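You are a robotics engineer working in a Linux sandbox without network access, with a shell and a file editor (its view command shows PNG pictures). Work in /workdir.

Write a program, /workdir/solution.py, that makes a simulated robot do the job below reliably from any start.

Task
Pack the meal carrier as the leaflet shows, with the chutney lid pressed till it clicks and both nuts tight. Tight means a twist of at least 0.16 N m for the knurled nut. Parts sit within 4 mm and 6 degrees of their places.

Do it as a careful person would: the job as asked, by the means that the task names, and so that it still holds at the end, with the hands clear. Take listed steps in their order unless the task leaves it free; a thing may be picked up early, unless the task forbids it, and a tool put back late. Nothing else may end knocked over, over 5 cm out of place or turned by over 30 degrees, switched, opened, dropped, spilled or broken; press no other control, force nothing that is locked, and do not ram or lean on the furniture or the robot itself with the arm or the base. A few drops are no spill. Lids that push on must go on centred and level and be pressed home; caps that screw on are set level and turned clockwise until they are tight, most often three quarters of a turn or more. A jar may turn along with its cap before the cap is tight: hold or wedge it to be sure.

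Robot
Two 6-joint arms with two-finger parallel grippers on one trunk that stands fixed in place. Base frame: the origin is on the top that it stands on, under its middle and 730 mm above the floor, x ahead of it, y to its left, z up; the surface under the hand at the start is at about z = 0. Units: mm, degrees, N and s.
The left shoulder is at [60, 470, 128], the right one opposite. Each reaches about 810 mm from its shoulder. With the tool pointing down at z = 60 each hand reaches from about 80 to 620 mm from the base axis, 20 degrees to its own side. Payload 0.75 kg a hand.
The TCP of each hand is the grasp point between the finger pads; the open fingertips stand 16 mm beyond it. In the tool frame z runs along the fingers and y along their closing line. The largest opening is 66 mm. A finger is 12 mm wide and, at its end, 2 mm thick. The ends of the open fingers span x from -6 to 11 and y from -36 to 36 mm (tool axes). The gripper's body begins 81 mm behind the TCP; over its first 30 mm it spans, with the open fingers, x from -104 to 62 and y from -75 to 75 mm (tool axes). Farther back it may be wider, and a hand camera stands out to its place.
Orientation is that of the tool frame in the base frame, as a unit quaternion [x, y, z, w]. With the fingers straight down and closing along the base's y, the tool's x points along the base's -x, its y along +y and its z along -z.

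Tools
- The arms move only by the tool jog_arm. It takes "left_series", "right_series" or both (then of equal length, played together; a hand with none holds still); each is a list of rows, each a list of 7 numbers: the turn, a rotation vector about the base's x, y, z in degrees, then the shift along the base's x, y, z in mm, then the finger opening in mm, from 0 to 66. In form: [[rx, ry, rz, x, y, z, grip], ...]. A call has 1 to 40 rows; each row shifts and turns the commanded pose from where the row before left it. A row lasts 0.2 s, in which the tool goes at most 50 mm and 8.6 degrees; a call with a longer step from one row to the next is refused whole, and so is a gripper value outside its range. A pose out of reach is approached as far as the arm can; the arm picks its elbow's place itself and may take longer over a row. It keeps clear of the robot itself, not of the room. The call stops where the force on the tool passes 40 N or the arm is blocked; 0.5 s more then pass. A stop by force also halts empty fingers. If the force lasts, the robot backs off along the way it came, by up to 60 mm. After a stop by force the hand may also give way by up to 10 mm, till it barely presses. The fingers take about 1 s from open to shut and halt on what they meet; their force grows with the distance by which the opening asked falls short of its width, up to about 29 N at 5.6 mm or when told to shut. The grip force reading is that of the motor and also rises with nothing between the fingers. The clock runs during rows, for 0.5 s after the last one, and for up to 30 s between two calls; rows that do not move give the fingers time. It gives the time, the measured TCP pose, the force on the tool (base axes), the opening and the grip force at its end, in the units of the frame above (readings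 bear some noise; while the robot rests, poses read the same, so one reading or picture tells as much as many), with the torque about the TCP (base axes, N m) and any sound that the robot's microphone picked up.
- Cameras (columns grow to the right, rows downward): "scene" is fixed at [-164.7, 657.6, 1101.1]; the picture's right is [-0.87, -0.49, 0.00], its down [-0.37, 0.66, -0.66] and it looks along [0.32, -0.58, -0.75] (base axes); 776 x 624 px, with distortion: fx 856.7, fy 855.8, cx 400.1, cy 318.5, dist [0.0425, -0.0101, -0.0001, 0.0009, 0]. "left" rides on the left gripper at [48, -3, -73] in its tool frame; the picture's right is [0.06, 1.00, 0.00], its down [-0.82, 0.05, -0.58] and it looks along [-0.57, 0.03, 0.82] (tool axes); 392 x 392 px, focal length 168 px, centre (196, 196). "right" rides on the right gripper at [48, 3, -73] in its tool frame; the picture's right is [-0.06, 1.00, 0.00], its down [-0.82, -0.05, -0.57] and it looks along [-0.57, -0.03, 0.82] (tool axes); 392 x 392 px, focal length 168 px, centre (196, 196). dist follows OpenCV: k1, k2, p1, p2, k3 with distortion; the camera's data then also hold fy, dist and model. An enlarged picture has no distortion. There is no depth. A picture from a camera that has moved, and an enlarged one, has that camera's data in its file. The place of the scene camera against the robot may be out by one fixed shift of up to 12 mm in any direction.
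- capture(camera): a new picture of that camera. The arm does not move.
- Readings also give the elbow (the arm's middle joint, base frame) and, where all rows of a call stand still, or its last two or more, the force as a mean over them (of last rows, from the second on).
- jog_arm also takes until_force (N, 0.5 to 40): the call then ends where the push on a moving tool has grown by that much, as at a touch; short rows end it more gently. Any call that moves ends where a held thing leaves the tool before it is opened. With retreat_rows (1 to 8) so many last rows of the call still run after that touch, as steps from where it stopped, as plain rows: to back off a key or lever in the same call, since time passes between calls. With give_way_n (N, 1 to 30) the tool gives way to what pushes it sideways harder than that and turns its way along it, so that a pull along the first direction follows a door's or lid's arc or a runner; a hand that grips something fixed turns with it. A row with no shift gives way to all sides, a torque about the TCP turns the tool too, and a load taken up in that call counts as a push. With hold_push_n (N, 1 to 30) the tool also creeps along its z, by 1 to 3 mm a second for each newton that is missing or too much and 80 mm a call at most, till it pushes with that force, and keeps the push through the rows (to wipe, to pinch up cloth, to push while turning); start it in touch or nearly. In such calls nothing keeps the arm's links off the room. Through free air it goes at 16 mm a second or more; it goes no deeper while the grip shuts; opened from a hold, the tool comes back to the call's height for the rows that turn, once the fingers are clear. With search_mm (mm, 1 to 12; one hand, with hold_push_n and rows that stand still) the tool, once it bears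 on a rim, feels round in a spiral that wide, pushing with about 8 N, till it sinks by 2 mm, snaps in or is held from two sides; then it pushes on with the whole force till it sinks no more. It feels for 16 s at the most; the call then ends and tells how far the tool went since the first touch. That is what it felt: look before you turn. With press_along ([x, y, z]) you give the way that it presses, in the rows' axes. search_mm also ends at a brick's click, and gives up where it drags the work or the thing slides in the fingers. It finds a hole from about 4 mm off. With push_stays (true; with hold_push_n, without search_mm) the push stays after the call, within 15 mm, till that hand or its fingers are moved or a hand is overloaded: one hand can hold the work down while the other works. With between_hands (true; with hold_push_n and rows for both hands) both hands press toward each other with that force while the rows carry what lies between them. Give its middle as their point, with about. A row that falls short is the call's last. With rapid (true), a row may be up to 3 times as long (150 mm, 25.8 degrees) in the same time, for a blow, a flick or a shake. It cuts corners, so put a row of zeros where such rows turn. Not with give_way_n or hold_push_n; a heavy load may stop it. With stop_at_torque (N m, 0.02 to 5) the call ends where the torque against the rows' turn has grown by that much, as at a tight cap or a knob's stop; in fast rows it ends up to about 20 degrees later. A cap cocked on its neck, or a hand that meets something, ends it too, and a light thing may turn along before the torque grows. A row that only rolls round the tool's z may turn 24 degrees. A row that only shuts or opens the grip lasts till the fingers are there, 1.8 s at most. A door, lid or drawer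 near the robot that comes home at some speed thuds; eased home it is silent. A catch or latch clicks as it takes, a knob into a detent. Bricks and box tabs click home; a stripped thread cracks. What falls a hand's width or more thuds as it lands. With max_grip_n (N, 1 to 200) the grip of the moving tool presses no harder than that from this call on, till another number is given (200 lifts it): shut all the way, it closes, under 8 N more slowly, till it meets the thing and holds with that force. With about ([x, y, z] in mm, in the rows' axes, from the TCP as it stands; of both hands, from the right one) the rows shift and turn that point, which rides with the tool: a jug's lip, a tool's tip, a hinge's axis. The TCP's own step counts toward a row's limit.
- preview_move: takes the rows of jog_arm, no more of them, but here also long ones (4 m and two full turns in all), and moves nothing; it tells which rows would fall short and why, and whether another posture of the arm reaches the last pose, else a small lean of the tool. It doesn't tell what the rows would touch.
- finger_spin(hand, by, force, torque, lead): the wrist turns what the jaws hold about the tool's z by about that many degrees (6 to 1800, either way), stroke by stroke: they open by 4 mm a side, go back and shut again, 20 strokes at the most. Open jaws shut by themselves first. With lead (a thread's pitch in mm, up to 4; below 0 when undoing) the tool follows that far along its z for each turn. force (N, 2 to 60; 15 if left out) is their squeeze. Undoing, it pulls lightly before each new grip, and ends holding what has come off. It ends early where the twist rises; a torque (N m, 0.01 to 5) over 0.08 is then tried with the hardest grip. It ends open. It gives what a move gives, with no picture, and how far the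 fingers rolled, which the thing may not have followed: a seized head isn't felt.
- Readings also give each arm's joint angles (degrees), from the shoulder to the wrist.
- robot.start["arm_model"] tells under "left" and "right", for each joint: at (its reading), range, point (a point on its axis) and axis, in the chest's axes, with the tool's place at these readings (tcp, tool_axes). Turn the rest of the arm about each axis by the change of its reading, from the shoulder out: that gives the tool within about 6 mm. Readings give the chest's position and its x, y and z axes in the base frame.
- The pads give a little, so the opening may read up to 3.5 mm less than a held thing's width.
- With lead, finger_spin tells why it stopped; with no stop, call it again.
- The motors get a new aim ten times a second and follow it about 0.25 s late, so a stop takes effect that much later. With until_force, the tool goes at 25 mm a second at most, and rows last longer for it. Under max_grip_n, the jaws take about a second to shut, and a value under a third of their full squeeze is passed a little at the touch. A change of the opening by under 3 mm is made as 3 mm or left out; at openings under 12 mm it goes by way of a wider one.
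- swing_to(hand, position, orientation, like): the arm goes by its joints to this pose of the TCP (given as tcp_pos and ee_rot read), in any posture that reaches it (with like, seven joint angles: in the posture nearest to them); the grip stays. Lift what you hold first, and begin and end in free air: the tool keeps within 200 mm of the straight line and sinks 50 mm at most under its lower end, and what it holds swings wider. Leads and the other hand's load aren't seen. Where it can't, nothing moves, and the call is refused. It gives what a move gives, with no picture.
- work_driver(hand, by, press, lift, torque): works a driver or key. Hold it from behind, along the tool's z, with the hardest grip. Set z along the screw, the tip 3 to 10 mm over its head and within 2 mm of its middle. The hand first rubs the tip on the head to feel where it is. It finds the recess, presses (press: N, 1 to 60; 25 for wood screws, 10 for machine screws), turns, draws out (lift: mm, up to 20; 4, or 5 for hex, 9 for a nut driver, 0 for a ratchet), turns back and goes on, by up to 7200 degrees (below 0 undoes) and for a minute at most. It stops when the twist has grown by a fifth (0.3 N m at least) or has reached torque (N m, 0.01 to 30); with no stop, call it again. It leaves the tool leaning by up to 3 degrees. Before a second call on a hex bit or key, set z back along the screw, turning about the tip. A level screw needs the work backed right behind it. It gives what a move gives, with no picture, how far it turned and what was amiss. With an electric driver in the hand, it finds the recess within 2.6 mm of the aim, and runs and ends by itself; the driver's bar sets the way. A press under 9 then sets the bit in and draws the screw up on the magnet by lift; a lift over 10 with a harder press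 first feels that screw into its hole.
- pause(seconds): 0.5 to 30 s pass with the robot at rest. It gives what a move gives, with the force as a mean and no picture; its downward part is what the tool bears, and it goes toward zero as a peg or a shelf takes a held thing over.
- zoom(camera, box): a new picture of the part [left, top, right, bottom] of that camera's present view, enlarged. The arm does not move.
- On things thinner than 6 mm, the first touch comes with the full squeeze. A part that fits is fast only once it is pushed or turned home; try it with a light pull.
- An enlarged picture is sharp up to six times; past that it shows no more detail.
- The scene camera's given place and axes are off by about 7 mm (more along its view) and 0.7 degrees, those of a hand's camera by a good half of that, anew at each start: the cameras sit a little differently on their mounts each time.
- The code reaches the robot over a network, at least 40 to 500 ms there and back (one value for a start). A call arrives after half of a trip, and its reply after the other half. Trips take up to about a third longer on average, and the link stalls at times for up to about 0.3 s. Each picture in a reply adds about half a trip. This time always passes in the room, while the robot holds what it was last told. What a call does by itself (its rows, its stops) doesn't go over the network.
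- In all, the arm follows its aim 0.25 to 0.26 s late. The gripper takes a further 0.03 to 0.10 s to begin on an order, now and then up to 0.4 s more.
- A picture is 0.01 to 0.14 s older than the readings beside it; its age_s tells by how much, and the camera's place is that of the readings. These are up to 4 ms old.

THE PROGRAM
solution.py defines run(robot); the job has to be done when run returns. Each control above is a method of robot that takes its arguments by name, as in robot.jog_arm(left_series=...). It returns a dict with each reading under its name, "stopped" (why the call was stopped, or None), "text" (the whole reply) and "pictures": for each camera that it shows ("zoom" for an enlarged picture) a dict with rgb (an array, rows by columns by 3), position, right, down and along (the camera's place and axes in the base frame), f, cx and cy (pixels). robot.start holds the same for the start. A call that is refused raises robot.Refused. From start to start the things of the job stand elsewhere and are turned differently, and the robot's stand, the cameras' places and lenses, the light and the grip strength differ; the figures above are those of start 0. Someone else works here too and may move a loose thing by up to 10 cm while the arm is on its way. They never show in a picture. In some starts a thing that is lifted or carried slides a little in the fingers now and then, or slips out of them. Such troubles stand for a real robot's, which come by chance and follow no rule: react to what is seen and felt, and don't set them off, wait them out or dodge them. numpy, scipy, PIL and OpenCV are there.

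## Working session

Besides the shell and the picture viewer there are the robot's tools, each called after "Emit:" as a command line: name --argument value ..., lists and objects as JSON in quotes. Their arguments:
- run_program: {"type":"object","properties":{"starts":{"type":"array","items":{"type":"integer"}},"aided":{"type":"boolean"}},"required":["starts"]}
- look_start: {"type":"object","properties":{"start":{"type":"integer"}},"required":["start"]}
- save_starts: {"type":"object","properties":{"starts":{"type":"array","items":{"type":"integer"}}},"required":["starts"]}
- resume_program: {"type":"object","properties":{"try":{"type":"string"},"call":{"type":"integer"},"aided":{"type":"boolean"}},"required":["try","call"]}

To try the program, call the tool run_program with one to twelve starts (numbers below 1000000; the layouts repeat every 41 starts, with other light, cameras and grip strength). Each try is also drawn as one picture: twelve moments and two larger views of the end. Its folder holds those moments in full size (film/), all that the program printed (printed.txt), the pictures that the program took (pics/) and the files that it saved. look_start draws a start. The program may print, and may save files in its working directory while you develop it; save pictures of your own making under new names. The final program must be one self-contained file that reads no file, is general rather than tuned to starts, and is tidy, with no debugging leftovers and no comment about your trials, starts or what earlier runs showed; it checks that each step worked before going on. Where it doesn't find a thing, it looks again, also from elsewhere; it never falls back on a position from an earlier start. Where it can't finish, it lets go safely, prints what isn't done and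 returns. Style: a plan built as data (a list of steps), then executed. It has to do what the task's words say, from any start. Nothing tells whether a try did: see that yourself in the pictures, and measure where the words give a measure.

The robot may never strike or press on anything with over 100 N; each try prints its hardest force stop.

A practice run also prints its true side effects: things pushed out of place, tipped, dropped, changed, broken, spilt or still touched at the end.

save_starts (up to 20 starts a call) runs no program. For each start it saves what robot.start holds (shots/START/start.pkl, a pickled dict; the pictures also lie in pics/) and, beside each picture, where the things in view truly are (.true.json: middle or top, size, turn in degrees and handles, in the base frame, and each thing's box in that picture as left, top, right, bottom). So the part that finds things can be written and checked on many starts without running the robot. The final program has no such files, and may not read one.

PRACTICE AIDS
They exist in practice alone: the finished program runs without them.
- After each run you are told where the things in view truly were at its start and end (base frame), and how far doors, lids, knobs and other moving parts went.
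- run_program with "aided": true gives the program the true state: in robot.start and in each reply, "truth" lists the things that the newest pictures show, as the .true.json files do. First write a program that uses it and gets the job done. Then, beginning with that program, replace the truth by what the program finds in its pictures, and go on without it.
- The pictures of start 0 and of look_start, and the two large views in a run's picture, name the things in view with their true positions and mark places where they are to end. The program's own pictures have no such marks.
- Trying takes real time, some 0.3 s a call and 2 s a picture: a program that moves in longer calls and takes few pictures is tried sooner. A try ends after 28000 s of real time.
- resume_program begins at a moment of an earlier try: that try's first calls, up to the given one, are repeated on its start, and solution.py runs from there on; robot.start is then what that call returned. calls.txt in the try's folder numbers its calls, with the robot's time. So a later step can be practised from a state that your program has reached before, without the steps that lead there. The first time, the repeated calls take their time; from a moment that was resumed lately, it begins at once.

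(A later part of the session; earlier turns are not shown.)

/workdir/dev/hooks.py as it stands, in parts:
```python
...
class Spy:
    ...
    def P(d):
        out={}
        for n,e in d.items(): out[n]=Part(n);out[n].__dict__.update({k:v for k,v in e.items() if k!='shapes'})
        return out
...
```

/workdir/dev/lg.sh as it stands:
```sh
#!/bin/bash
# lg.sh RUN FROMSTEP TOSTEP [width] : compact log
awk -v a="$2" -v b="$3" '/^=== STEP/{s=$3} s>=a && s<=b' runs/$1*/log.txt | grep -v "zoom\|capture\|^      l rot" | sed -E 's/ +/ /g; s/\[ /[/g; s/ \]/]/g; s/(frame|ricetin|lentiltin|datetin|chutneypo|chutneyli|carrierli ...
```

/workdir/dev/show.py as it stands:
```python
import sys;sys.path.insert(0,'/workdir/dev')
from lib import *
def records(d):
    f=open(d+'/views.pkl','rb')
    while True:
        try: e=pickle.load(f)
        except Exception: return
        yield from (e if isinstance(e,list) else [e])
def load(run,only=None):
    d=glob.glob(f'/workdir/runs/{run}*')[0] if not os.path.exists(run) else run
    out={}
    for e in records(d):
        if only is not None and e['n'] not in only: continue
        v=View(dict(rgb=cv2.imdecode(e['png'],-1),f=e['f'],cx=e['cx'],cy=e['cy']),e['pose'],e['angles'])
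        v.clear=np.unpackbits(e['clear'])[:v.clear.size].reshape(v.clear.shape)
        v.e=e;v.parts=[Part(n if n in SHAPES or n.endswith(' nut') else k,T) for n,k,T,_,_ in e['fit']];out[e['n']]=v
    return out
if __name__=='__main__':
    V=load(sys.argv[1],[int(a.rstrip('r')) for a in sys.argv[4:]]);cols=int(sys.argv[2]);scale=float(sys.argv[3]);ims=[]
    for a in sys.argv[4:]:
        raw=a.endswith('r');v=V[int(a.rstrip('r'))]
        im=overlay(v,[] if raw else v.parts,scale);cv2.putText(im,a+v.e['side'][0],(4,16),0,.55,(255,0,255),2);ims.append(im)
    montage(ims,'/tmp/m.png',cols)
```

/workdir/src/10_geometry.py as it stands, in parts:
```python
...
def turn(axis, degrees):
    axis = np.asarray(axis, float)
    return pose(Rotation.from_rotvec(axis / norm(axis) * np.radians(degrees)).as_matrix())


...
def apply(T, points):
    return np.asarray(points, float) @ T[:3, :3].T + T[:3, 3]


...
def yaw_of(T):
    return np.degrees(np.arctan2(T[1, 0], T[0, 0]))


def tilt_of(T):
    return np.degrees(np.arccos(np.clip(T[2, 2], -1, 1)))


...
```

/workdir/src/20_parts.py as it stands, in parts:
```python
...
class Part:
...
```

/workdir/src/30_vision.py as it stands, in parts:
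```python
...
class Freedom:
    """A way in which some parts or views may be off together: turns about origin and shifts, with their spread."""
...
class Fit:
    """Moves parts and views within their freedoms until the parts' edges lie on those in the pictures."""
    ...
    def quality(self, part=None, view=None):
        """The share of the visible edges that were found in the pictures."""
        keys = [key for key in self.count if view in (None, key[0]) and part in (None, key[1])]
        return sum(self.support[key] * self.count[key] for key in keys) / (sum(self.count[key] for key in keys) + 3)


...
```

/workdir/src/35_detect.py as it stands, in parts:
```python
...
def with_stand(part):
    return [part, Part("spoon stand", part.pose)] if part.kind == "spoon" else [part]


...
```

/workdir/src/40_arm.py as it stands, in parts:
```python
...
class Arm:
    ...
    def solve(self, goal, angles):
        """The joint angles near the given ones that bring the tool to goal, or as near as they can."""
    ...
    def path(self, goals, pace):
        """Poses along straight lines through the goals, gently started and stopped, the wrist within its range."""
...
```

```bash
cd /workdir && dev/lg.sh 015_start3 11 11 190 | cut -c1-190 | head -120
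```

```text
=== STEP 11 screw on first nut from call 459 cpu 65 wall 1172 rss 263
 #460 t=665 r 22 [253.4, -232.9, 145.9] F [-0.1, 1, -1] w 66.0 0.0 
locate first nut True r:firstnut.93/176 rot [0. 0. 0.] mm [0.5 0.2 -0.9] at [239.9 -224.7 3.1] tilt [0. 0.] yaw 59.3
 #462 t=668 r 9 [249.1, -234.2, 56.1] F [0.5, 0.2, -3] w 50.0 0.0 
 #463 t=669 r 3 [251.2, -230.7, 59.3] F [1, 2.4, -0.6] w 50.0 0.0 
locate first nut True r:firstnut.79/285 rot [0. 0. 0.1] mm [1.1 -0.5 -0.2] at [240.9 -225.2 2.9] tilt [0. 0.] yaw 59.4
 #465 t=671 r 8 [248.2, -235.8, 20.7] F [1.8, 0.9, -1.6] w 50.0 0.0 
 #466 t=673 r 3 [250.2, -231.2, 23.1] F [-0.2, 1.1, -0.5] w 50.0 0.1 
locate first nut True r:firstnut.76/332 rot [0. 0. 0.8] mm [0.6 0. -0.3] at [241.6 -225.2 2.6] tilt [0. 0.] yaw 60.2
 #468 t=675 r 2 {'max_grip_n': 20} [250.3, -231.1, 23.3] F [0.7, 0.9, 0.4] w 27.0 18.1 [0.09, -0.05, 0.04]
 #469 t=677 r 8 [253.1, -229.9, 64.2] F [1, 0.1, 1.3] w 27.0 17.5 
 #470 t=682 r 24 [313.2, -33.3, 193.2] F [-0.1, 0.1, -1] w 27.0 17.9 
watch first nut [-73.1 -7.3 175.] tilt [-0.7 -1.9] yaw -179.5 | l:fr.76/434 l:ri.74/214 l:le.73/240 l:da.75/193 l:lid.70/288 l:ha.90/367 l:firstnut.86/15 r:fr.90/18 r:da.94/66 r:lid.96/212 r
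 truth [-73. -7.6 175.] tilt 2 yaw 29.0
 #473 t=685 r 4 [311.8, -42.6, 202.7] F [-3.2, -5.5, -3.5] w 27.0 18.6 
 #474 t=687 r 4 [312, -42, 191.5] F [-2.7, -4.8, -2.7] w 27.0 18.5 
watch first nut [-71.7 0.6 173.2] tilt [0.3 -0.2] yaw -180.0 | l:fr.74/430 l:ri.76/205 l:le.77/237 l:da.75/192 l:lid.67/289 l:ha.92/366 l:firstnut.76/17 r:da.91/62 r:lid.99/188 r:ha.91/241 r
 truth [-71. 0.4 174.] tilt 0 yaw 28.0
 #477 t=689 r 4 [311.9, -41.8, 185.4] F [-2.2, -3.6, -1.7] w 27.0 17.9 
 #478 t=690 r 3 [312.3, -41.1, 184.5] F [-2.8, -5.6, -2.1] w 27.0 18.1 
watch first nut [-71.8 -0.3 166.2] tilt [-0.1 0.2] yaw 179.9 | l:fr.75/427 l:ri.76/215 l:le.78/238 l:da.73/197 l:lid.65/288 l:ha.91/367 l:firstnut.99/19 r:da.87/62 r:lid.99/192 r:ha.93/199 r
 truth [-72. -0.6 166.] tilt 0 yaw 28.0
 #481 t=693 r 5 [312.5, -41.4, 176.9] F [-1.1, -2.6, 0.5] w 27.0 18.7 
watch first nut [-71.8 0.3 158.7] tilt [-0.3 0.2] yaw 179.9 | l:fr.74/423 l:ri.74/215 l:le.79/238 l:da.71/196 l:lid.65/288 l:ha.89/359 l:firstnut.74/16 r:da.92/62 r:lid.98/194 r:ha.92/216 r:
 truth [-72. 0.4 159.] tilt 0 yaw 28.0
 #484 t=696 r 4 {'max_grip_n': 12, 'stop_at_torque': 0.15} [312.3, -41.7, 176.9] F [-3.2, -7, -2.1] w 27.2 13.7 [-0.04, -0.03, 0.05]
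 #485 t=698 r 7 {'max_grip_n': 200} [313.1, -40.2, 176.7] F [1, -0.1, -0.1] w 36.2 0.2 [-0.08, 0.03, -0.01]
watch first nut [-72.1 0.1 158.2] tilt [0.5 -0.1] yaw 179.6 | l:fr.75/426 l:ri.75/215 l:le.76/237 l:da.69/196 l:lid.62/287 l:ha.88/356 l:firstnut.98/32 r:fr.86/94 r:ri.56/48 r:le.85/99 r:da.
 truth [-72. 0.4 159.] tilt 0 yaw -30.0
 #488 t=701 r 4 [312.2, -42.8, 172.3] F [-1.8, -2.4, -1.6] w 36.2 0.1 
 #489 t=702 r 3 [310.4, -39.6, 173.4] F [3.3, 4.4, 2] w 36.2 0.1 
 #490 t=703 r 3 [312.3, -41.1, 173.1] F [0.3, 0.1, -1.6] w 36.2 0.1 
 #491 t=704 r 3 [312, -41.2, 175.4] F [-1.3, -1.8, -1.3] w 36.2 0.0 
 #492 t=705 r 3 [311, -41.4, 173.2] F [1.5, 1.9, 1.3] w 36.2 0.1 
 #493 t=707 r 3 [312, -40.1, 175.1] F [-1.7, -3.1, -1.2] w 36.2 0.1 
 #494 t=708 r 3 [310, -40.2, 175.4] F [-1.8, -2.7, -2] w 36.2 0.0 
 #495 t=709 r 3 [311.4, -41, 175.4] F [-1, -2.6, -1.6] w 36.2 0.1 
group 0 left 6.213158253162675 6
 #496 t=712 r 7 {'max_grip_n': 12, 'stop_at_torque': 0.15} [312.7, -42.2, 173.3] F [-1.1, -1.8, 0.5] w 27.5 9.5 [0.02, -0.13, 0.03]
 #497 t=714 r 7 {'max_grip_n': 200} [312.5, -40.6, 173.1] F [1.7, 5, 1.9] w 36.5 0.0 [-0.14, 0.04, -0.04]
 #498 t=716 r 7 {'max_grip_n': 12, 'stop_at_torque': 0.15} [312.3, -42.8, 173.1] F [-2.6, -6.8, -3.6] w 27.5 9.9 [0.07, -0.1, 0.04]
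 #499 t=718 r 7 {'max_grip_n': 200} [313, -40.4, 174.6] F [1.6, 3.9, 2.1] w 36.5 0.1 [-0.09, 0.08, -0.01]
 #500 t=722 r 7 {'max_grip_n': 12, 'stop_at_torque': 0.15} [314, -44.4, 174] F [1.6, -1.1, 1.8] w 27.2 9.8 [-0.2, 0.04, 0.04]
 #501 t=724 r 7 {'max_grip_n': 200} [311.8, -40.2, 173.2] F [-0.3, -1.6, -1.9] w 36.2 0.1 [0.12, -0.05, 0.01]
 #502 t=726 r 7 {'max_grip_n': 12, 'stop_at_torque': 0.15} [313.7, -43.7, 173] F [-3.5, -6.2, -0.2] w 27.2 9.5 [0.11, -0.08, 0.08]
 #503 t=729 r 7 {'max_grip_n': 200} [313.1, -40.8, 172.3] F [1.2, 2.4, 0.8] w 36.2 0.0 [-0.04, -0.01, -0.01]
 #504 t=732 r 7 {'max_grip_n': 12, 'stop_at_torque': 0.15} [313.2, -42.9, 172.3] F [-3.1, -5.2, -1.1] w 26.5 9.7 [0.05, -0.07, 0.05]
 #505 t=734 r 7 {'max_grip_n': 200} [313.1, -40.4, 172.1] F [3.5, 3.7, 0.8] w 35.5 0.0 [-0.01, 0.08, -0.03]
 #506 t=736 r 7 {'max_grip_n': 12, 'stop_at_torque': 0.15} [314.3, -43.5, 172.1] F [-1.2, -4.5, -0.1] w 26.8 9.2 [0.06, -0.13, 0.05]
 #507 t=739 r 7 {'max_grip_n': 200} [312.9, -40.3, 171] F [1.6, 4, 0.4] w 35.8 0.1 [-0.06, -0.01, -0.04]
watch first nut [-71.9 0.3 156.3] tilt [-0.3 -0.1] yaw 179.6 | l:fr.77/422 l:ri.73/215 l:le.74/237 l:da.68/199 l:lid.62/287 l:ha.89/352 l:firstnut.88/23 r:fr.86/94 r:ri.58/47 r:le.87/112 r:d
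 truth [-72. -0.6 157.] tilt 0 yaw -14.0
 #510 t=741 r 3 [311.3, -42.8, 178.9] F [1.3, 2, 1.8] w 35.8 0.0 
 #511 t=742 r 4 [312.8, -42.5, 169.9] F [0.7, 2.5, -0.8] w 35.8 0.1 
 #512 t=744 r 3 [312.6, -41.4, 176.5] F [1.7, 1.7, -0.2] w 35.8 0.0 
 #513 t=745 r 4 [312.2, -42.8, 171.9] F [-0.6, -2, -2.1] w 35.8 0.1 
 #514 t=746 r 3 [313.3, -41.8, 176.2] F [0.7, 1, 1] w 35.8 0.1 
 #515 t=748 r 3 [311.7, -42.2, 173.2] F [-2.5, -2.6, -2.3] w 35.8 0.1 
 #516 t=749 r 3 [313.1, -41.5, 173.6] F [-0.2, -0.2, -0.2] w 35.8 0.0 
group 1 left 4.332127289198297 6
 #517 t=752 r 7 {'max_grip_n': 12, 'stop_at_torque': 0.15} [313.4, -42.8, 173.5] F [-1.7, -3.1, 0] w 26.5 9.8 [0.06, -0.09, 0.07]
 #518 t=754 r 7 {'max_grip_n': 200} [313.8, -41.1, 174] F [1.4, 0.7, 0.7] w 35.5 0.0 [-0.02, 0.02, 0.01]
 #519 t=756 r 7 {'max_grip_n': 12, 'stop_at_torque': 0.15} [314.3, -43.9, 173.7] F [1.7, 0.7, 5] w 26.8 9.9 [-0.15, 0.01, 0.05]
 #520 t=759 r 7 {'max_grip_n': 200} [313.8, -41.9, 173.7] F [1.4, 1.6, 0.4] w 35.8 0.0 [-0.01, 0.02, -0.02]
 #521 t=761 r 7 {'max_grip_n': 12, 'stop_at_torque': 0.15} [313.7, -43.2, 173.7] F [-2.1, -5.9, 0.1] w 26.8 9.7 [0.09, -0.08, 0.03]
 #522 t=763 r 7 {'max_grip_n': 200} [313.8, -41.4, 173.7] F [1, 0, 0.5] w 35.8 0.0 [0.06, -0.01, 0.03]
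 #523 t=766 r 7 {'max_grip_n': 12, 'stop_at_torque': 0.15} [314.1, -43.5, 173.5] F [0.7, -0.8, 0.2] w 27.0 9.8 [0.03, -0.09, 0.01]
 #524 t=768 r 7 {'max_grip_n': 200} [313.2, -41.6, 171.9] F [1.3, 2.6, 0.6] w 36.0 0.1 [-0.12, 0, -0.05]
 #525 t=771 r 7 {'max_grip_n': 12, 'stop_at_torque': 0.15} [313.3, -43.2, 171.5] F [-1.5, -4.4, -0.5] w 27.0 9.6 [0.09, -0.08, 0.02]
 #526 t=773 r 7 {'max_grip_n': 200} [313.6, -41.9, 173.3] F [1.3, 1.4, 1.3] w 36.0 0.0 [-0.12, 0.03, 0.02]
 #527 t=776 r 7 {'max_grip_n': 12, 'stop_at_torque': 0.15} [314.9, -44.6, 173] F [0, -3.2, 0.1] w 27.2 8.8 [-0.15, 0, 0.01]
 #528 t=778 r 7 {'max_grip_n': 200} [312.6, -41.5, 172.2] F [1.3, 2.5, 0.2] w 36.2 0.1 [-0.01, 0, 0]
watch first nut [-72. -0. 154.1] tilt [0.1 0.2] yaw 179.4 | l:fr.75/421 l:ri.72/215 l:le.76/237 l:da.66/200 l:lid.64/287 l:ha.90/347 l:firstnut.96/31 r:fr.86/99 r:ri.62/46 r:le.87/110 r:da.7
 truth [-72. 0.4 155.] tilt 0 yaw -6.0
 #531 t=781 r 3 [315.1, -43.2, 168.6] F [2.6, 4.7, 1.2] w 36.2 0.0 
 #532 t=782 r 3 [311.7, -42.5, 170.1] F [0.6, 1.7, -0.1] w 36.2 0.1 
 #533 t=783 r 3 [314.4, -42.2, 171.6] F [3.2, 3.8, 1.4] w 36.2 0.1 
 #534 t=784 r 3 [313.3, -41.9, 170.4] F [-0.3, -0.4, -1.1] w 36.2 0.2 
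group 2 left 2.118081381207645 2
 #535 t=787 r 7 {'max_grip_n': 12, 'stop_at_torque': 0.15} [314.4, -45.3, 169.8] F [-2.4, -6.7, -0.6] w 27.2 9.3 [0.01, -0.15, 0.05]
 #536 t=789 r 7 {'max_grip_n': 200} [313.8, -42, 170.5] F [-0.5, -0.1, -0.3] w 36.2 0.1 [0.07, -0.05, 0.02]
 #537 t=792 r 7 {'max_grip_n': 12, 'stop_at_torque': 0.15} [315.1, -45, 170.4] F [-3, -5.7, -1.8] w 27.2 9.9 [0.09, -0.14, 0.08]
 #538 t=794 r 7 {'max_grip_n': 200} [313.9, -41.9, 169.6] F [2.2, 3.1, 0.5] w 36.2 0.0 [-0.04, 0.01, 0]
watch first nut [-72.2 -0.1 153.3] tilt [0.4 0.5] yaw 179.5 | l:fr.75/427 l:ri.75/217 l:le.74/237 l:da.68/201 l:lid.66/285 l:ha.91/344 l:firstnut.85/29 r:fr.87/108 r:ri.72/48 r:le.85/127 r:d
 truth [-72.2 -0.9 154.] tilt 0 yaw 117.0
 #541 t=796 r 3 [314.2, -44.1, 171.1] F [-0.3, -0.7, -1.1] w 36.2 0.1 
 #542 t=798 r 3 [311.8, -43.2, 168] F [-0.6, -0.9, -1.8] w 36.2 0.0 
 #543 t=799 r 3 [314.1, -42.3, 170] F [1.3, 3.7, 0.5] w 36.2 0.1 
 #544 t=800 r 3 [313.3, -43.6, 169.3] F [0.9, 2.6, -0.3] w 36.2 0.1 
 #545 t=801 r 3 [313.7, -41.9, 170.9] F [2.9, 4.7, 1.8] w 36.2 0.1 
 #546 t=802 r 3 [315.1, -44.2, 168.3] F [3.9, 5.3, 1.7] w 36.2 0.0 
 #547 t=803 r 3 [314.2, -43.3, 168.7] F [-0.2, -0.2, -1.4] w 36.2 0.1 
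 #548 t=805 r 3 [312, -41.8, 171.4] F [3, 4.4, 1.6] w 36.2 0.0 
 #549 t=806 r 3 [312.5, -42.7, 169.2] F [0.7, 2.7, 0.6] w 36.2 0.1 
group 3 left 1.3162296416987829 0
 #550 t=812 r 22 {'max_grip_n': 12, 'stop_at_torque': 0.08} [314.1, -45.8, 169.4] F [-1.5, -5.3, -1.7] w 27.2 10.1 [0.05, -0.11, 0.09]
 #551 t=814 r 7 {'max_grip_n': 200} [313.1, -42.5, 171.9] F [3.2, 3.8, 2.5] w 36.2 0.1 [-0.11, 0.03, 0]
 #552 t=822 r 21 {'max_grip_n': 12, 'stop_at_torque': 0.08} [315.9, -46.7, 169.7] F [-1.2, -4.2, 0.3] w 27.2 10.1 [0.01, -0.03, 0.03]
 #553 t=824 r 7 {'max_grip_n': 200} [313.7, -43, 170.7] F [2.4, 5, 1.6] w 36.2 0.1 [-0.09, 0.13, -0.02]
 #554 t=832 r 21 {'max_grip_n': 12, 'stop_at_torque': 0.08} [315.9, -46.6, 170.6] F [-2.5, -6, -0.5] w 27.5 10.0 [0.03, -0.15, 0.06]
 #555 t=834 r 7 {'max_grip_n': 200} [313.7, -42.3, 170.4] F [2.3, 3.2, 0.8] w 36.5 0.0 [-0.02, 0.02, -0.01]
 #556 t=840 r 21 {'max_grip_n': 12, 'stop_at_torque': 0.08} [314.2, -45.3, 170.9] F [-1, -1.6, -0.1] w 26.5 9.7 STOP stopped in row 17 (right hand): the torque grew by the amount asked; the 
 #557 t=842 r 5 {'max_grip_n': 200} [313.1, -45.7, 173.1] F [-3.2, -6.2, -2.5] w 35.5 0.1 [0.1, -0.09, 0]
watch first nut [-72.2 0. 152.3] tilt [0.8 0.5] yaw 179.5 | l:fr.75/424 l:ri.75/215 l:le.76/237 l:da.70/196 l:lid.65/287 l:ha.91/342 l:firstnut.86/36 r:fr.90/110 r:ri.81/52 r:le.84/136 r:da.
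 truth [-72.3 0.1 153.] tilt 0 yaw 50.0
 #560 t=845 r 5 [316.9, -45.7, 167.8] F [1.9, 3, 1.7] w 35.5 0.1 
 #561 t=846 r 3 [315.2, -44.2, 167.3] F [-0.4, -0.7, -0.2] w 35.5 0.0 
 #562 t=848 r 3 [314.7, -45.6, 167.3] F [-2, -3.7, -1.9] w 35.5 0.1 
free [0.15, 0, 0.03]
 #563 t=849 r 2 {'max_grip_n': 200} [315, -45.8, 167.4] F [-2.6, -6, -0.2] w 26.2 33.3 [0.02, -0.17, 0.05]
 #564 t=850 r 3 [315, -45.8, 167.4] F [0.3, 1.3, 4.5] w 26.2 33.5 
tq 0 angle -59.4 [-0.06, 0.13, 0.11] [0.3, 1.3, 4.5] 26.2
 #565 t=851 r 3 [315, -45.8, 167.4] F [0.6, 0.8, 2.1] w 26.2 33.0 
tq 1 angle -57.9 [-0.09, 0.1, 0.16] [0.6, 0.8, 2.1] 26.2
 #566 t=852 r 3 [315, -45.8, 167.3] F [1.6, 1.7, 4.4] w 26.2 33.2 
tq 2 angle -56.9 [-0.18, 0.09, 0.17] [1.6, 1.7, 4.4] 26.2
 #567 t=854 r 3 [315, -45.8, 167.3] F [1.1, 1.3, 3] w 26.2 33.5 
tq 3 angle -55.5 [-0.14, 0.11, 0.16] [1.1, 1.3, 3] 26.2
 #568 t=855 r 3 [315, -45.8, 167.4] F [1.7, -0.2, 2.2] w 26.2 33.1 
tq 4 angle -53.7 [-0.11, 0.12, 0.18] [1.7, -0.2, 2.2] 26.2
```

```bash
cd /workdir && for s in 0 14 6; do echo start $s; grep -c STOP runs/015_start$s/log.txt; dev/lg.sh 015_start$s 11 12 190 | grep "max_grip_n': 12\|r 7 \|STEP" | sed -E "s/\{[^}]*\}//" | awk 'NR<=12 || /STEP 12/{c=9} c-->0' | cut -c1-120 | awk 'NR<=11 || /STEP 12/{c=8;print;next} c-->0' | head -24; done; python - <<'E'
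import pickle,numpy as np
s=pickle.load(open('/workdir/shots/0/start.pkl','rb'));m=s['arm_model']['right'];print({k:np.round(v,3).tolist() for k,v in m.items()})
E
```

```text
start 0
2
=== STEP 11 screw on first nut from call 375 cpu 55 wall 1029 rss 263
 #390 t=624 r 7 [222.6, -278.4, 20.7] F [1.9, 2.1, -1.8] w 50.0 0.0 
 #424 t=666 r 4  [296.7, -42.1, 175] F [1, 2.5, 3.8] w 27.3 12.5 [-0.11, 0.12, 0]
 #425 t=668 r 7  [297.2, -41.4, 174.7] F [-0.3, 0.4, -0.4] w 36.3 0.1 [0.08, -0.05, 0.02]
 #429 t=674 r 7  [296.9, -42.2, 174.6] F [0.6, -0.7, 0.2] w 27.3 10.9 [0.05, -0.01, 0.03]
 #430 t=676 r 7  [296.8, -42.6, 175] F [2.2, 2.1, -0.3] w 36.3 0.0 [-0.1, 0.02, 0]
 #431 t=678 r 7  [296.6, -42.6, 174.9] F [-1.2, -2.7, -1.3] w 27.3 11.0 [0.04, 0.03, 0.04]
 #432 t=681 r 7  [296.8, -42.2, 175.2] F [1.8, 1, 0.2] w 36.3 0.1 [-0.06, 0.01, -0.01]
 #433 t=683 r 7  [297.3, -43, 174.9] F [-0.5, -1.3, -0.2] w 27.3 10.4 [0.08, -0.04, 0.05]
 #434 t=686 r 7  [297.1, -42.6, 175.1] F [0.7, 2.1, 1.1] w 36.3 0.1 [-0.16, 0.03, -0.01]
 #435 t=688 r 7  [297.4, -42.8, 174.9] F [-0.2, -0.7, 0.5] w 27.3 11.4 [0.07, -0.04, 0.05]
 #436 t=690 r 7  [297.2, -42.6, 175.3] F [-1.4, -0.3, 0] w 36.3 0.1 [-0.02, -0.02, -0.02]
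 #437 t=693 r 7  [297.1, -42.5, 175.2] F [0.7, 1.2, -0.1] w 27.2 10.9 [-0.05, 0.08, 0.03]
 #438 t=695 r 7  [297.5, -42.4, 175.4] F [0.5, 0.3, 0.2] w 36.2 0.1 [-0.08, -0.01, -0.04]
 #439 t=698 r 7  [297.6, -42.9, 175.3] F [0.2, 0.8, 0.4] w 27.2 11.2 [-0.01, 0.02, 0.03]
 #440 t=700 r 7  [297.4, -42.8, 175.7] F [0.4, -0.7, -1.3] w 36.2 0.0 [-0.04, -0.03, 0]
 #445 t=707 r 7  [297.5, -42.8, 172.4] F [-0.9, -2.6, 0] w 27.1 10.6 [0.04, 0.02, 0.04]
 #446 t=709 r 7  [297.6, -42.5, 172.7] F [0.7, 1.7, 1.1] w 36.1 0.1 [-0.13, 0.07, 0.01]
 #447 t=712 r 7  [297.6, -42.8, 172.6] F [-1.3, -2, -0.1] w 26.9 10.3 [0.06, -0.04, 0.01]
=== STEP 12 screw on second nut from call 502 cpu 69 wall 1436 rss 263
 #531 t=869 r 4  [154, -41.3, 176.5] F [-0.9, -5.2, -5.2] w 27.3 12.6 [0.07, 0.12, 0.01]
 #532 t=872 r 7  [153, -39.4, 176.5] F [-0.8, -0.4, -0.1] w 36.3 0.0 [0.11, -0.04, 0.05]
 #538 t=880 r 7  [153.9, -40.9, 176.3] F [-1.2, -4.8, 1.6] w 27.4 10.6 [0.05, 0.06, 0.01]
 #539 t=883 r 7  [153.7, -40.2, 175.7] F [-0.2, -1.1, -1.6] w 36.4 0.0 [0.09, -0.02, 0]
start 14
3
=== STEP 11 screw on first nut from call 446 cpu 65 wall 1285 rss 263
 #490 t=842 r 4  [299.5, -42.1, 187.7] F [-3.1, -4.7, -1.4] w 27.4 12.7 [0.14, -0.08, 0.01]
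 #491 t=845 r 7  [297.6, -42, 185.4] F [-3.6, -3.3, -1.4] w 36.3 0.0 [0.04, -0.11, 0]
 #497 t=854 r 7  [299.1, -43.3, 180.4] F [-0.2, -1.2, -0.3] w 27.4 10.5 [-0.01, 0.06, 0.02]
 #498 t=857 r 7  [298.2, -42.5, 180.8] F [1.8, 4.9, 0.9] w 36.3 0.1 [-0.09, 0, -0.03]
 #499 t=859 r 7  [299.1, -43.5, 180.8] F [1.8, 3.3, 0.2] w 27.4 10.1 [-0.01, 0.09, 0.03]
 #500 t=862 r 7  [298.2, -43, 182.4] F [0.2, 0.8, -0.4] w 36.3 0.0 [-0.08, -0.01, 0.03]
 #501 t=864 r 7  [299, -43.3, 182.3] F [1.2, 1.5, 2.7] w 27.4 11.2 [-0.11, 0.16, 0.06]
 #502 t=867 r 7  [297.7, -43.5, 181.8] F [-2.1, -3, -2] w 36.3 0.1 [0.11, -0.07, -0.03]
 #503 t=870 r 7  [298.5, -42.5, 181.9] F [1.9, 0.9, 0.1] w 27.4 11.2 [-0.16, 0.17, 0.07]
 #504 t=872 r 7  [298.4, -43.3, 182.1] F [-1.5, -2.8, -3.4] w 36.3 0.0 [0.1, -0.06, 0]
 #505 t=875 r 7  [299, -43.7, 182.1] F [1.2, 1.4, 0.1] w 27.1 11.3 [-0.19, 0.2, 0.02]
 #506 t=877 r 7  [297.6, -43.4, 182.2] F [0.4, 0.9, 1.5] w 36.3 0.1 [-0.07, -0.01, 0.01]
 #507 t=880 r 7  [299, -43.7, 182.4] F [1.2, 1.5, 0.4] w 27.1 10.9 [-0.15, 0.18, 0.04]
 #508 t=882 r 7  [297.5, -42.9, 182.5] F [-1.7, -1.5, -1] w 36.0 0.1 [0.1, -0.04, 0]
 #513 t=891 r 7  [298.5, -44.2, 176.9] F [-0.5, -2.3, -0.4] w 26.7 9.4 [0.04, 0.02, 0.05]
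 #514 t=893 r 7  [298.1, -44.2, 177.8] F [-0.9, -0.4, -0.3] w 36.6 0.1 [-0.1, 0.07, 0.01]
 #515 t=896 r 7  [300.2, -46.3, 178.6] F [-0.3, -2.1, 0.7] w 26.7 10.9 [-0.07, 0.12, 0.06]
 #516 t=898 r 7  [297.1, -43.4, 178.5] F [-1.8, -2.3, -2.2] w 36.6 0.1 [0.1, -0.07, 0.02]
=== STEP 12 screw on second nut from call 571 cpu 82 wall 1723 rss 263
 #606 t=1070 r 4  [156.3, -42.8, 182.8] F [-0.4, -1.3, -3.2] w 27.4 12.6 [0.05, 0.02, 0.02]
 #607 t=1072 r 7  [154.9, -40.6, 177.5] F [0.9, 5.2, 0.5] w 36.3 0.0 [-0.15, -0.04, 0.02]
 #614 t=1083 r 7  [155.4, -46.1, 181.9] F [-0.2, -4.7, -3.3] w 27.4 11.5 [0.11, -0.03, 0.04]
 #615 t=1086 r 7  [154.6, -42.9, 179.6] F [0.2, 5.3, 1.1] w 36.3 0.0 [-0.08, 0.02, 0.02]
start 6
3
=== STEP 11 screw on first nut from call 391 cpu 56 wall 1112 rss 263
 #424 t=726 r 4  [283.9, -36.3, 181.3] F [0.4, 0.2, -0.4] w 27.2 13.8 [0.02, 0.03, 0.02]
 #425 t=729 r 7  [283.9, -35.7, 182.5] F [0.6, 1.8, 0.8] w 36.2 0.1 [-0.09, -0.02, 0.01]
 #430 t=737 r 7  [284.4, -36.4, 180.4] F [-0.5, -0.5, -0.2] w 27.3 10.2 [-0.03, 0.03, 0.04]
 #431 t=739 r 7  [283.7, -36.6, 180.8] F [-1.4, -4.2, -2.5] w 36.3 0.1 [0.07, -0.06, -0.03]
 #432 t=742 r 7  [283.2, -35.2, 180.6] F [2.5, 4.6, 2.5] w 27.3 9.7 [-0.11, 0.12, 0.03]
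 #433 t=744 r 7  [282.8, -36.1, 180.6] F [-2, -3.1, -1.1] w 36.3 0.0 [0.07, -0.08, -0.04]
 #434 t=747 r 7  [283.6, -35.9, 180.6] F [2.4, 2.9, 4.9] w 27.2 9.4 [-0.18, 0.12, 0.04]
 #435 t=749 r 7  [282.9, -36.6, 180.3] F [0.3, -1.2, -0.3] w 36.2 0.1 [-0.12, 0, 0]
 #436 t=752 r 7  [283.7, -36.3, 179.8] F [-1.4, -2.1, 0.2] w 27.1 10.1 [-0.03, 0.1, 0.06]
 #437 t=755 r 7  [283.8, -36.1, 180] F [0.2, -0.4, -0.1] w 36.1 0.1 [-0.01, -0.04, -0.02]
 #438 t=758 r 7  [284.2, -36.8, 179.7] F [-1.3, -2.8, 0] w 26.9 9.7 [0.05, 0.01, 0.05]
 #439 t=760 r 7  [283.4, -36.9, 180.7] F [-0.8, -3.1, -2.1] w 35.9 0.1 [0.05, -0.04, 0]
 #440 t=763 r 7  [283.9, -36.4, 180.5] F [0, 0.7, 2.4] w 26.6 10.1 [-0.19, 0.18, 0]
 #441 t=766 r 7  [283.6, -36.3, 180.1] F [-1.7, -3.1, -2.4] w 35.6 0.0 [0.08, -0.11, 0.03]
 #453 t=782 r 7  [284.4, -37.2, 178] F [0.6, 0, 5.5] w 26.7 9.8 [-0.07, 0.06, 0.03]
 #454 t=784 r 7  [284.3, -37.7, 177.3] F [-2.3, -3.7, -2.3] w 35.6 0.0 [0.08, -0.09, 0]
 #455 t=787 r 7  [283.8, -36.5, 177.7] F [0.3, 1.6, 3.2] w 26.6 10.0 [-0.16, 0.16, 0.05]
 #456 t=790 r 7  [284.1, -37.2, 176.9] F [-2.2, -3.5, -2] w 35.6 0.0 [0.07, -0.06, 0.03]
=== STEP 12 screw on second nut from call 534 cpu 69 wall 1554 rss 263
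 #574 t=991 r 4  [139.5, -41.1, 181.1] F [-1.2, -3.3, -3.4] w 27.2 13.9 [0.17, 0.04, 0.03]
 #575 t=994 r 7  [139.9, -40.2, 180.4] F [-0.6, -0.2, -0.6] w 36.2 0.1 [0.06, -0.06, 0.01]
 #580 t=1002 r 7  [138.1, -42.1, 179.4] F [-1.7, -3.7, -5.4] w 26.6 9.7 [0.11, 0.08, 0.02]
 #581 t=1004 r 7  [139.1, -41.1, 180.7] F [-0.4, -0.6, -0.9] w 35.6 0.0 [0.13, -0.04, -0.01]Traceback (most recent call last):
  File "<stdin>", line 2, in <module>
    return _wrapfunc(a, 'round', decimals=decimals, out=out)
    return _wrapit(obj, method, *args, **kwds)
    result = getattr(arr, method)(*args, **kwds)
numpy._core._exceptions._UFuncOutputCastingError: Cannot cast ufunc 'multiply' output from dtype('float64') to dtype('bool') with casting rule 'same_kind'
```

```bash
cd /workdir && for s in 015_start0 015_start3 015_start6 015_start14 014_start9; do echo $s; awk '/STEP 13/{f=1} f' runs/$s/log.txt | grep -B2 "^locate\|^watch" | grep -o "^ #[0-9]* \(zoom\|capture\) [a-z]*\|^locate spoon [A-Za-z]* [^ ]* [^ ]*\|^watch spoon \[[^]]*\]" | tr '\n' ' ' | sed 's/zoom //g; s/  */ /g' | cut -c1-700; echo; done
```

```text
015_start0
 #650 left locate spoon True l:spoon=0.60/198 l:spoonstan=0.80/82 #654 left locate spoon True l:spoon=0.71/285 l:spoonstan=0.76/101 #658 left locate spoon True l:spoon=0.64/257 l:spoonstan=0.84/143 #662 right #663 left watch spoon [ 5.1 -75.4 59.6] #667 right #668 left watch spoon [ 5.9 -71.1 53.1] #671 right #672 left watch spoon [ -4.5 -71.4 52.9] #679 right #680 left watch spoon [ 5.1 -70.7 48.4] #682 right #683 left watch spoon [ -3.7 -71.9 50.5] #688 right #689 left watch spoon [ 7.8 -70.1 51.7] #696 right #697 left watch spoon [ -6.3 -72. 52.4] #700 right #701 left watch spoon [ -1.6 -72.4 59.1] #706 right #707 left watch spoon [ 1.8 -71.1 53.9] #712 right #713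 left watch spoon [ -1.7 

015_start3
 #741 left locate spoon True l:spoon=0.62/216 l:spoonstan=0.79/87 #743 left locate spoon True l:spoon=0.65/285 l:spoonstan=0.85/153 #750 left locate spoon True l:spoon=0.65/248 l:spoonstan=0.84/138 #758 right #759 left watch spoon [ 4.8 -72.6 64.8] #764 right #765 left watch spoon [ -0.3 -72.4 52.6] #768 right #769 left watch spoon [ 3.1 -72.5 30.9] #771 right #772 capture left watch spoon [ 3.8 -72.8 8.6] #778 right #779 capture left watch spoon [ 0.3 -72.7 13. ] #783 right #784 left watch spoon [ 0.3 -73.1 4.6] 

015_start6
 #699 left locate spoon True l:spoon=0.57/202 l:spoonstan=0.83/83 #703 left locate spoon True l:spoon=0.71/285 l:spoonstan=0.82/106 #709 left locate spoon True l:spoon=0.73/259 l:spoonstan=0.87/140 #716 right #717 left watch spoon [ 3.3 -70.3 73. ] #722 right #723 left watch spoon [ 6.5 -71.4 51.3] #728 right #729 left watch spoon [ -3.3 -71.6 50.3] #733 right #734 left watch spoon [ 1.1 -70. 51. ] #737 right #738 left watch spoon [ 1.9 -68.3 53.3] #745 right #746 left watch spoon [ 2.9 -70.7 49.2] #752 right #753 left watch spoon [ 0.6 -68.8 52.3] #756 right #757 left watch spoon [ 1. -71.7 59. ] #764 right #765 left watch spoon [ 0.9 -70.1 52.9] #770 right #771 left watch spoon [ 2.1 -69.7

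015_start14
 #731 left locate spoon True l:spoon=0.60/234 l:spoonstan=0.89/86 #734 left locate spoon True l:spoon=0.69/287 l:spoonstan=0.88/146 #740 left locate spoon True l:spoon=0.73/262 l:spoonstan=0.83/143 #744 right #745 left watch spoon [ 7.9 -76.2 51.7] #749 right #750 left watch spoon [ 1.7 -75.7 48.9] #753 right #754 left watch spoon [ -7.4 -73.8 52. ] #759 right #760 left watch spoon [ -0.4 -73.3 53.5] #763 right #764 left watch spoon [ 8.3 -72.3 33.6] #766 right #767 capture left watch spoon [ 10.1 -72.4 16.5] #773 right #774 capture left watch spoon [ 1.8 -72.3 12.5] #778 right #779 left watch spoon [ 0.1 -72.4 5.1] 

014_start9
 #502 left locate spoon True l:spoon=0.66/243 l:spoonstan=0.86/129 #506 left locate spoon True l:spoon=0.68/286 l:spoonstan=0.89/148 #511 left locate spoon True l:spoon=0.67/238 l:spoonstan=0.88/141 #518 right #519 left watch spoon [ 7.3 -76.9 56.5] #522 right #523 left watch spoon [ -0.3 -72.3 52.3] #526 right #527 left watch spoon [ 0.3 -71.7 35.5] #529 right #530 capture left watch spoon [ -1.4 -73. 14.2] #534 right #535 capture left watch spoon [ -0.6 -73.1 10.2] #539 right #540 left watch spoon [ -0.2 -72.3 4.7] 
```

```bash
cd /workdir && python dev/show.py 015_start0 4 1.0 650r 654r 658r 667r 668r 650 667 668 && python - <<'E'
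import sys;sys.path.insert(0,'dev')
from show import *
for r,ns in (('015_start0',[650,654,658]),('015_start3',[741,743,750]),('015_start6',[699,703,709]),('015_start14',[731,734,740]),('014_start9',[502,506,511])):
    for n,v in load('runs/'+r,ns).items():
        sp=[p for p in v.parts if p.kind=='spoon'][0];P=sp.pose;out=[]
        for y in (0,180):
            p=Part('spoon',P@turn(Z,y));g=with_stand(p)
            f=Fit([v],g,[Freedom(g,P[:3,3],(.3,.3,4),(2,2,1.5)),Freedom([p],apply(P,15*Z),(1,1,0))]).solve()
            out.append('%.2f yaw %.0f tilt %.1f'%(f.quality(p),yaw_of(p.pose),tilt_of(p.pose)))
        print(r,n,out)
E
```

```text
015_start0 650 ['0.61 yaw -88 tilt 0.6', '0.41 yaw 89 tilt 0.8']
015_start0 654 ['0.69 yaw -89 tilt 0.7', '0.47 yaw 93 tilt 1.0']
015_start0 658 ['0.62 yaw -90 tilt 0.8', '0.49 yaw 93 tilt 0.7']
015_start3 741 ['0.64 yaw -90 tilt 0.6', '0.43 yaw 91 tilt 0.5']
015_start3 743 ['0.64 yaw -90 tilt 0.7', '0.36 yaw 90 tilt 0.6']
015_start3 750 ['0.64 yaw -90 tilt 0.7', '0.44 yaw 91 tilt 0.4']
015_start6 699 ['0.52 yaw -86 tilt 0.3', '0.49 yaw 91 tilt 0.7']
015_start6 703 ['0.70 yaw -86 tilt 0.3', '0.44 yaw 94 tilt 0.4']
015_start6 709 ['0.71 yaw -86 tilt 0.5', '0.50 yaw 94 tilt 0.3']
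015_start14 731 ['0.58 yaw -88 tilt 0.9', '0.48 yaw 88 tilt 1.3']
015_start14 734 ['0.68 yaw -88 tilt 0.8', '0.43 yaw 92 tilt 0.8']
015_start14 740 ['0.71 yaw -88 tilt 0.7', '0.49 yaw 92 tilt 0.6']
014_start9 502 ['0.66 yaw -92 tilt 0.4', '0.53 yaw 89 tilt 0.8']
014_start9 506 ['0.69 yaw -91 tilt 0.5', '0.60 yaw 88 tilt 1.1']
014_start9 511 ['0.69 yaw -92 tilt 0.4', '0.60 yaw 89 tilt 1.3']
```

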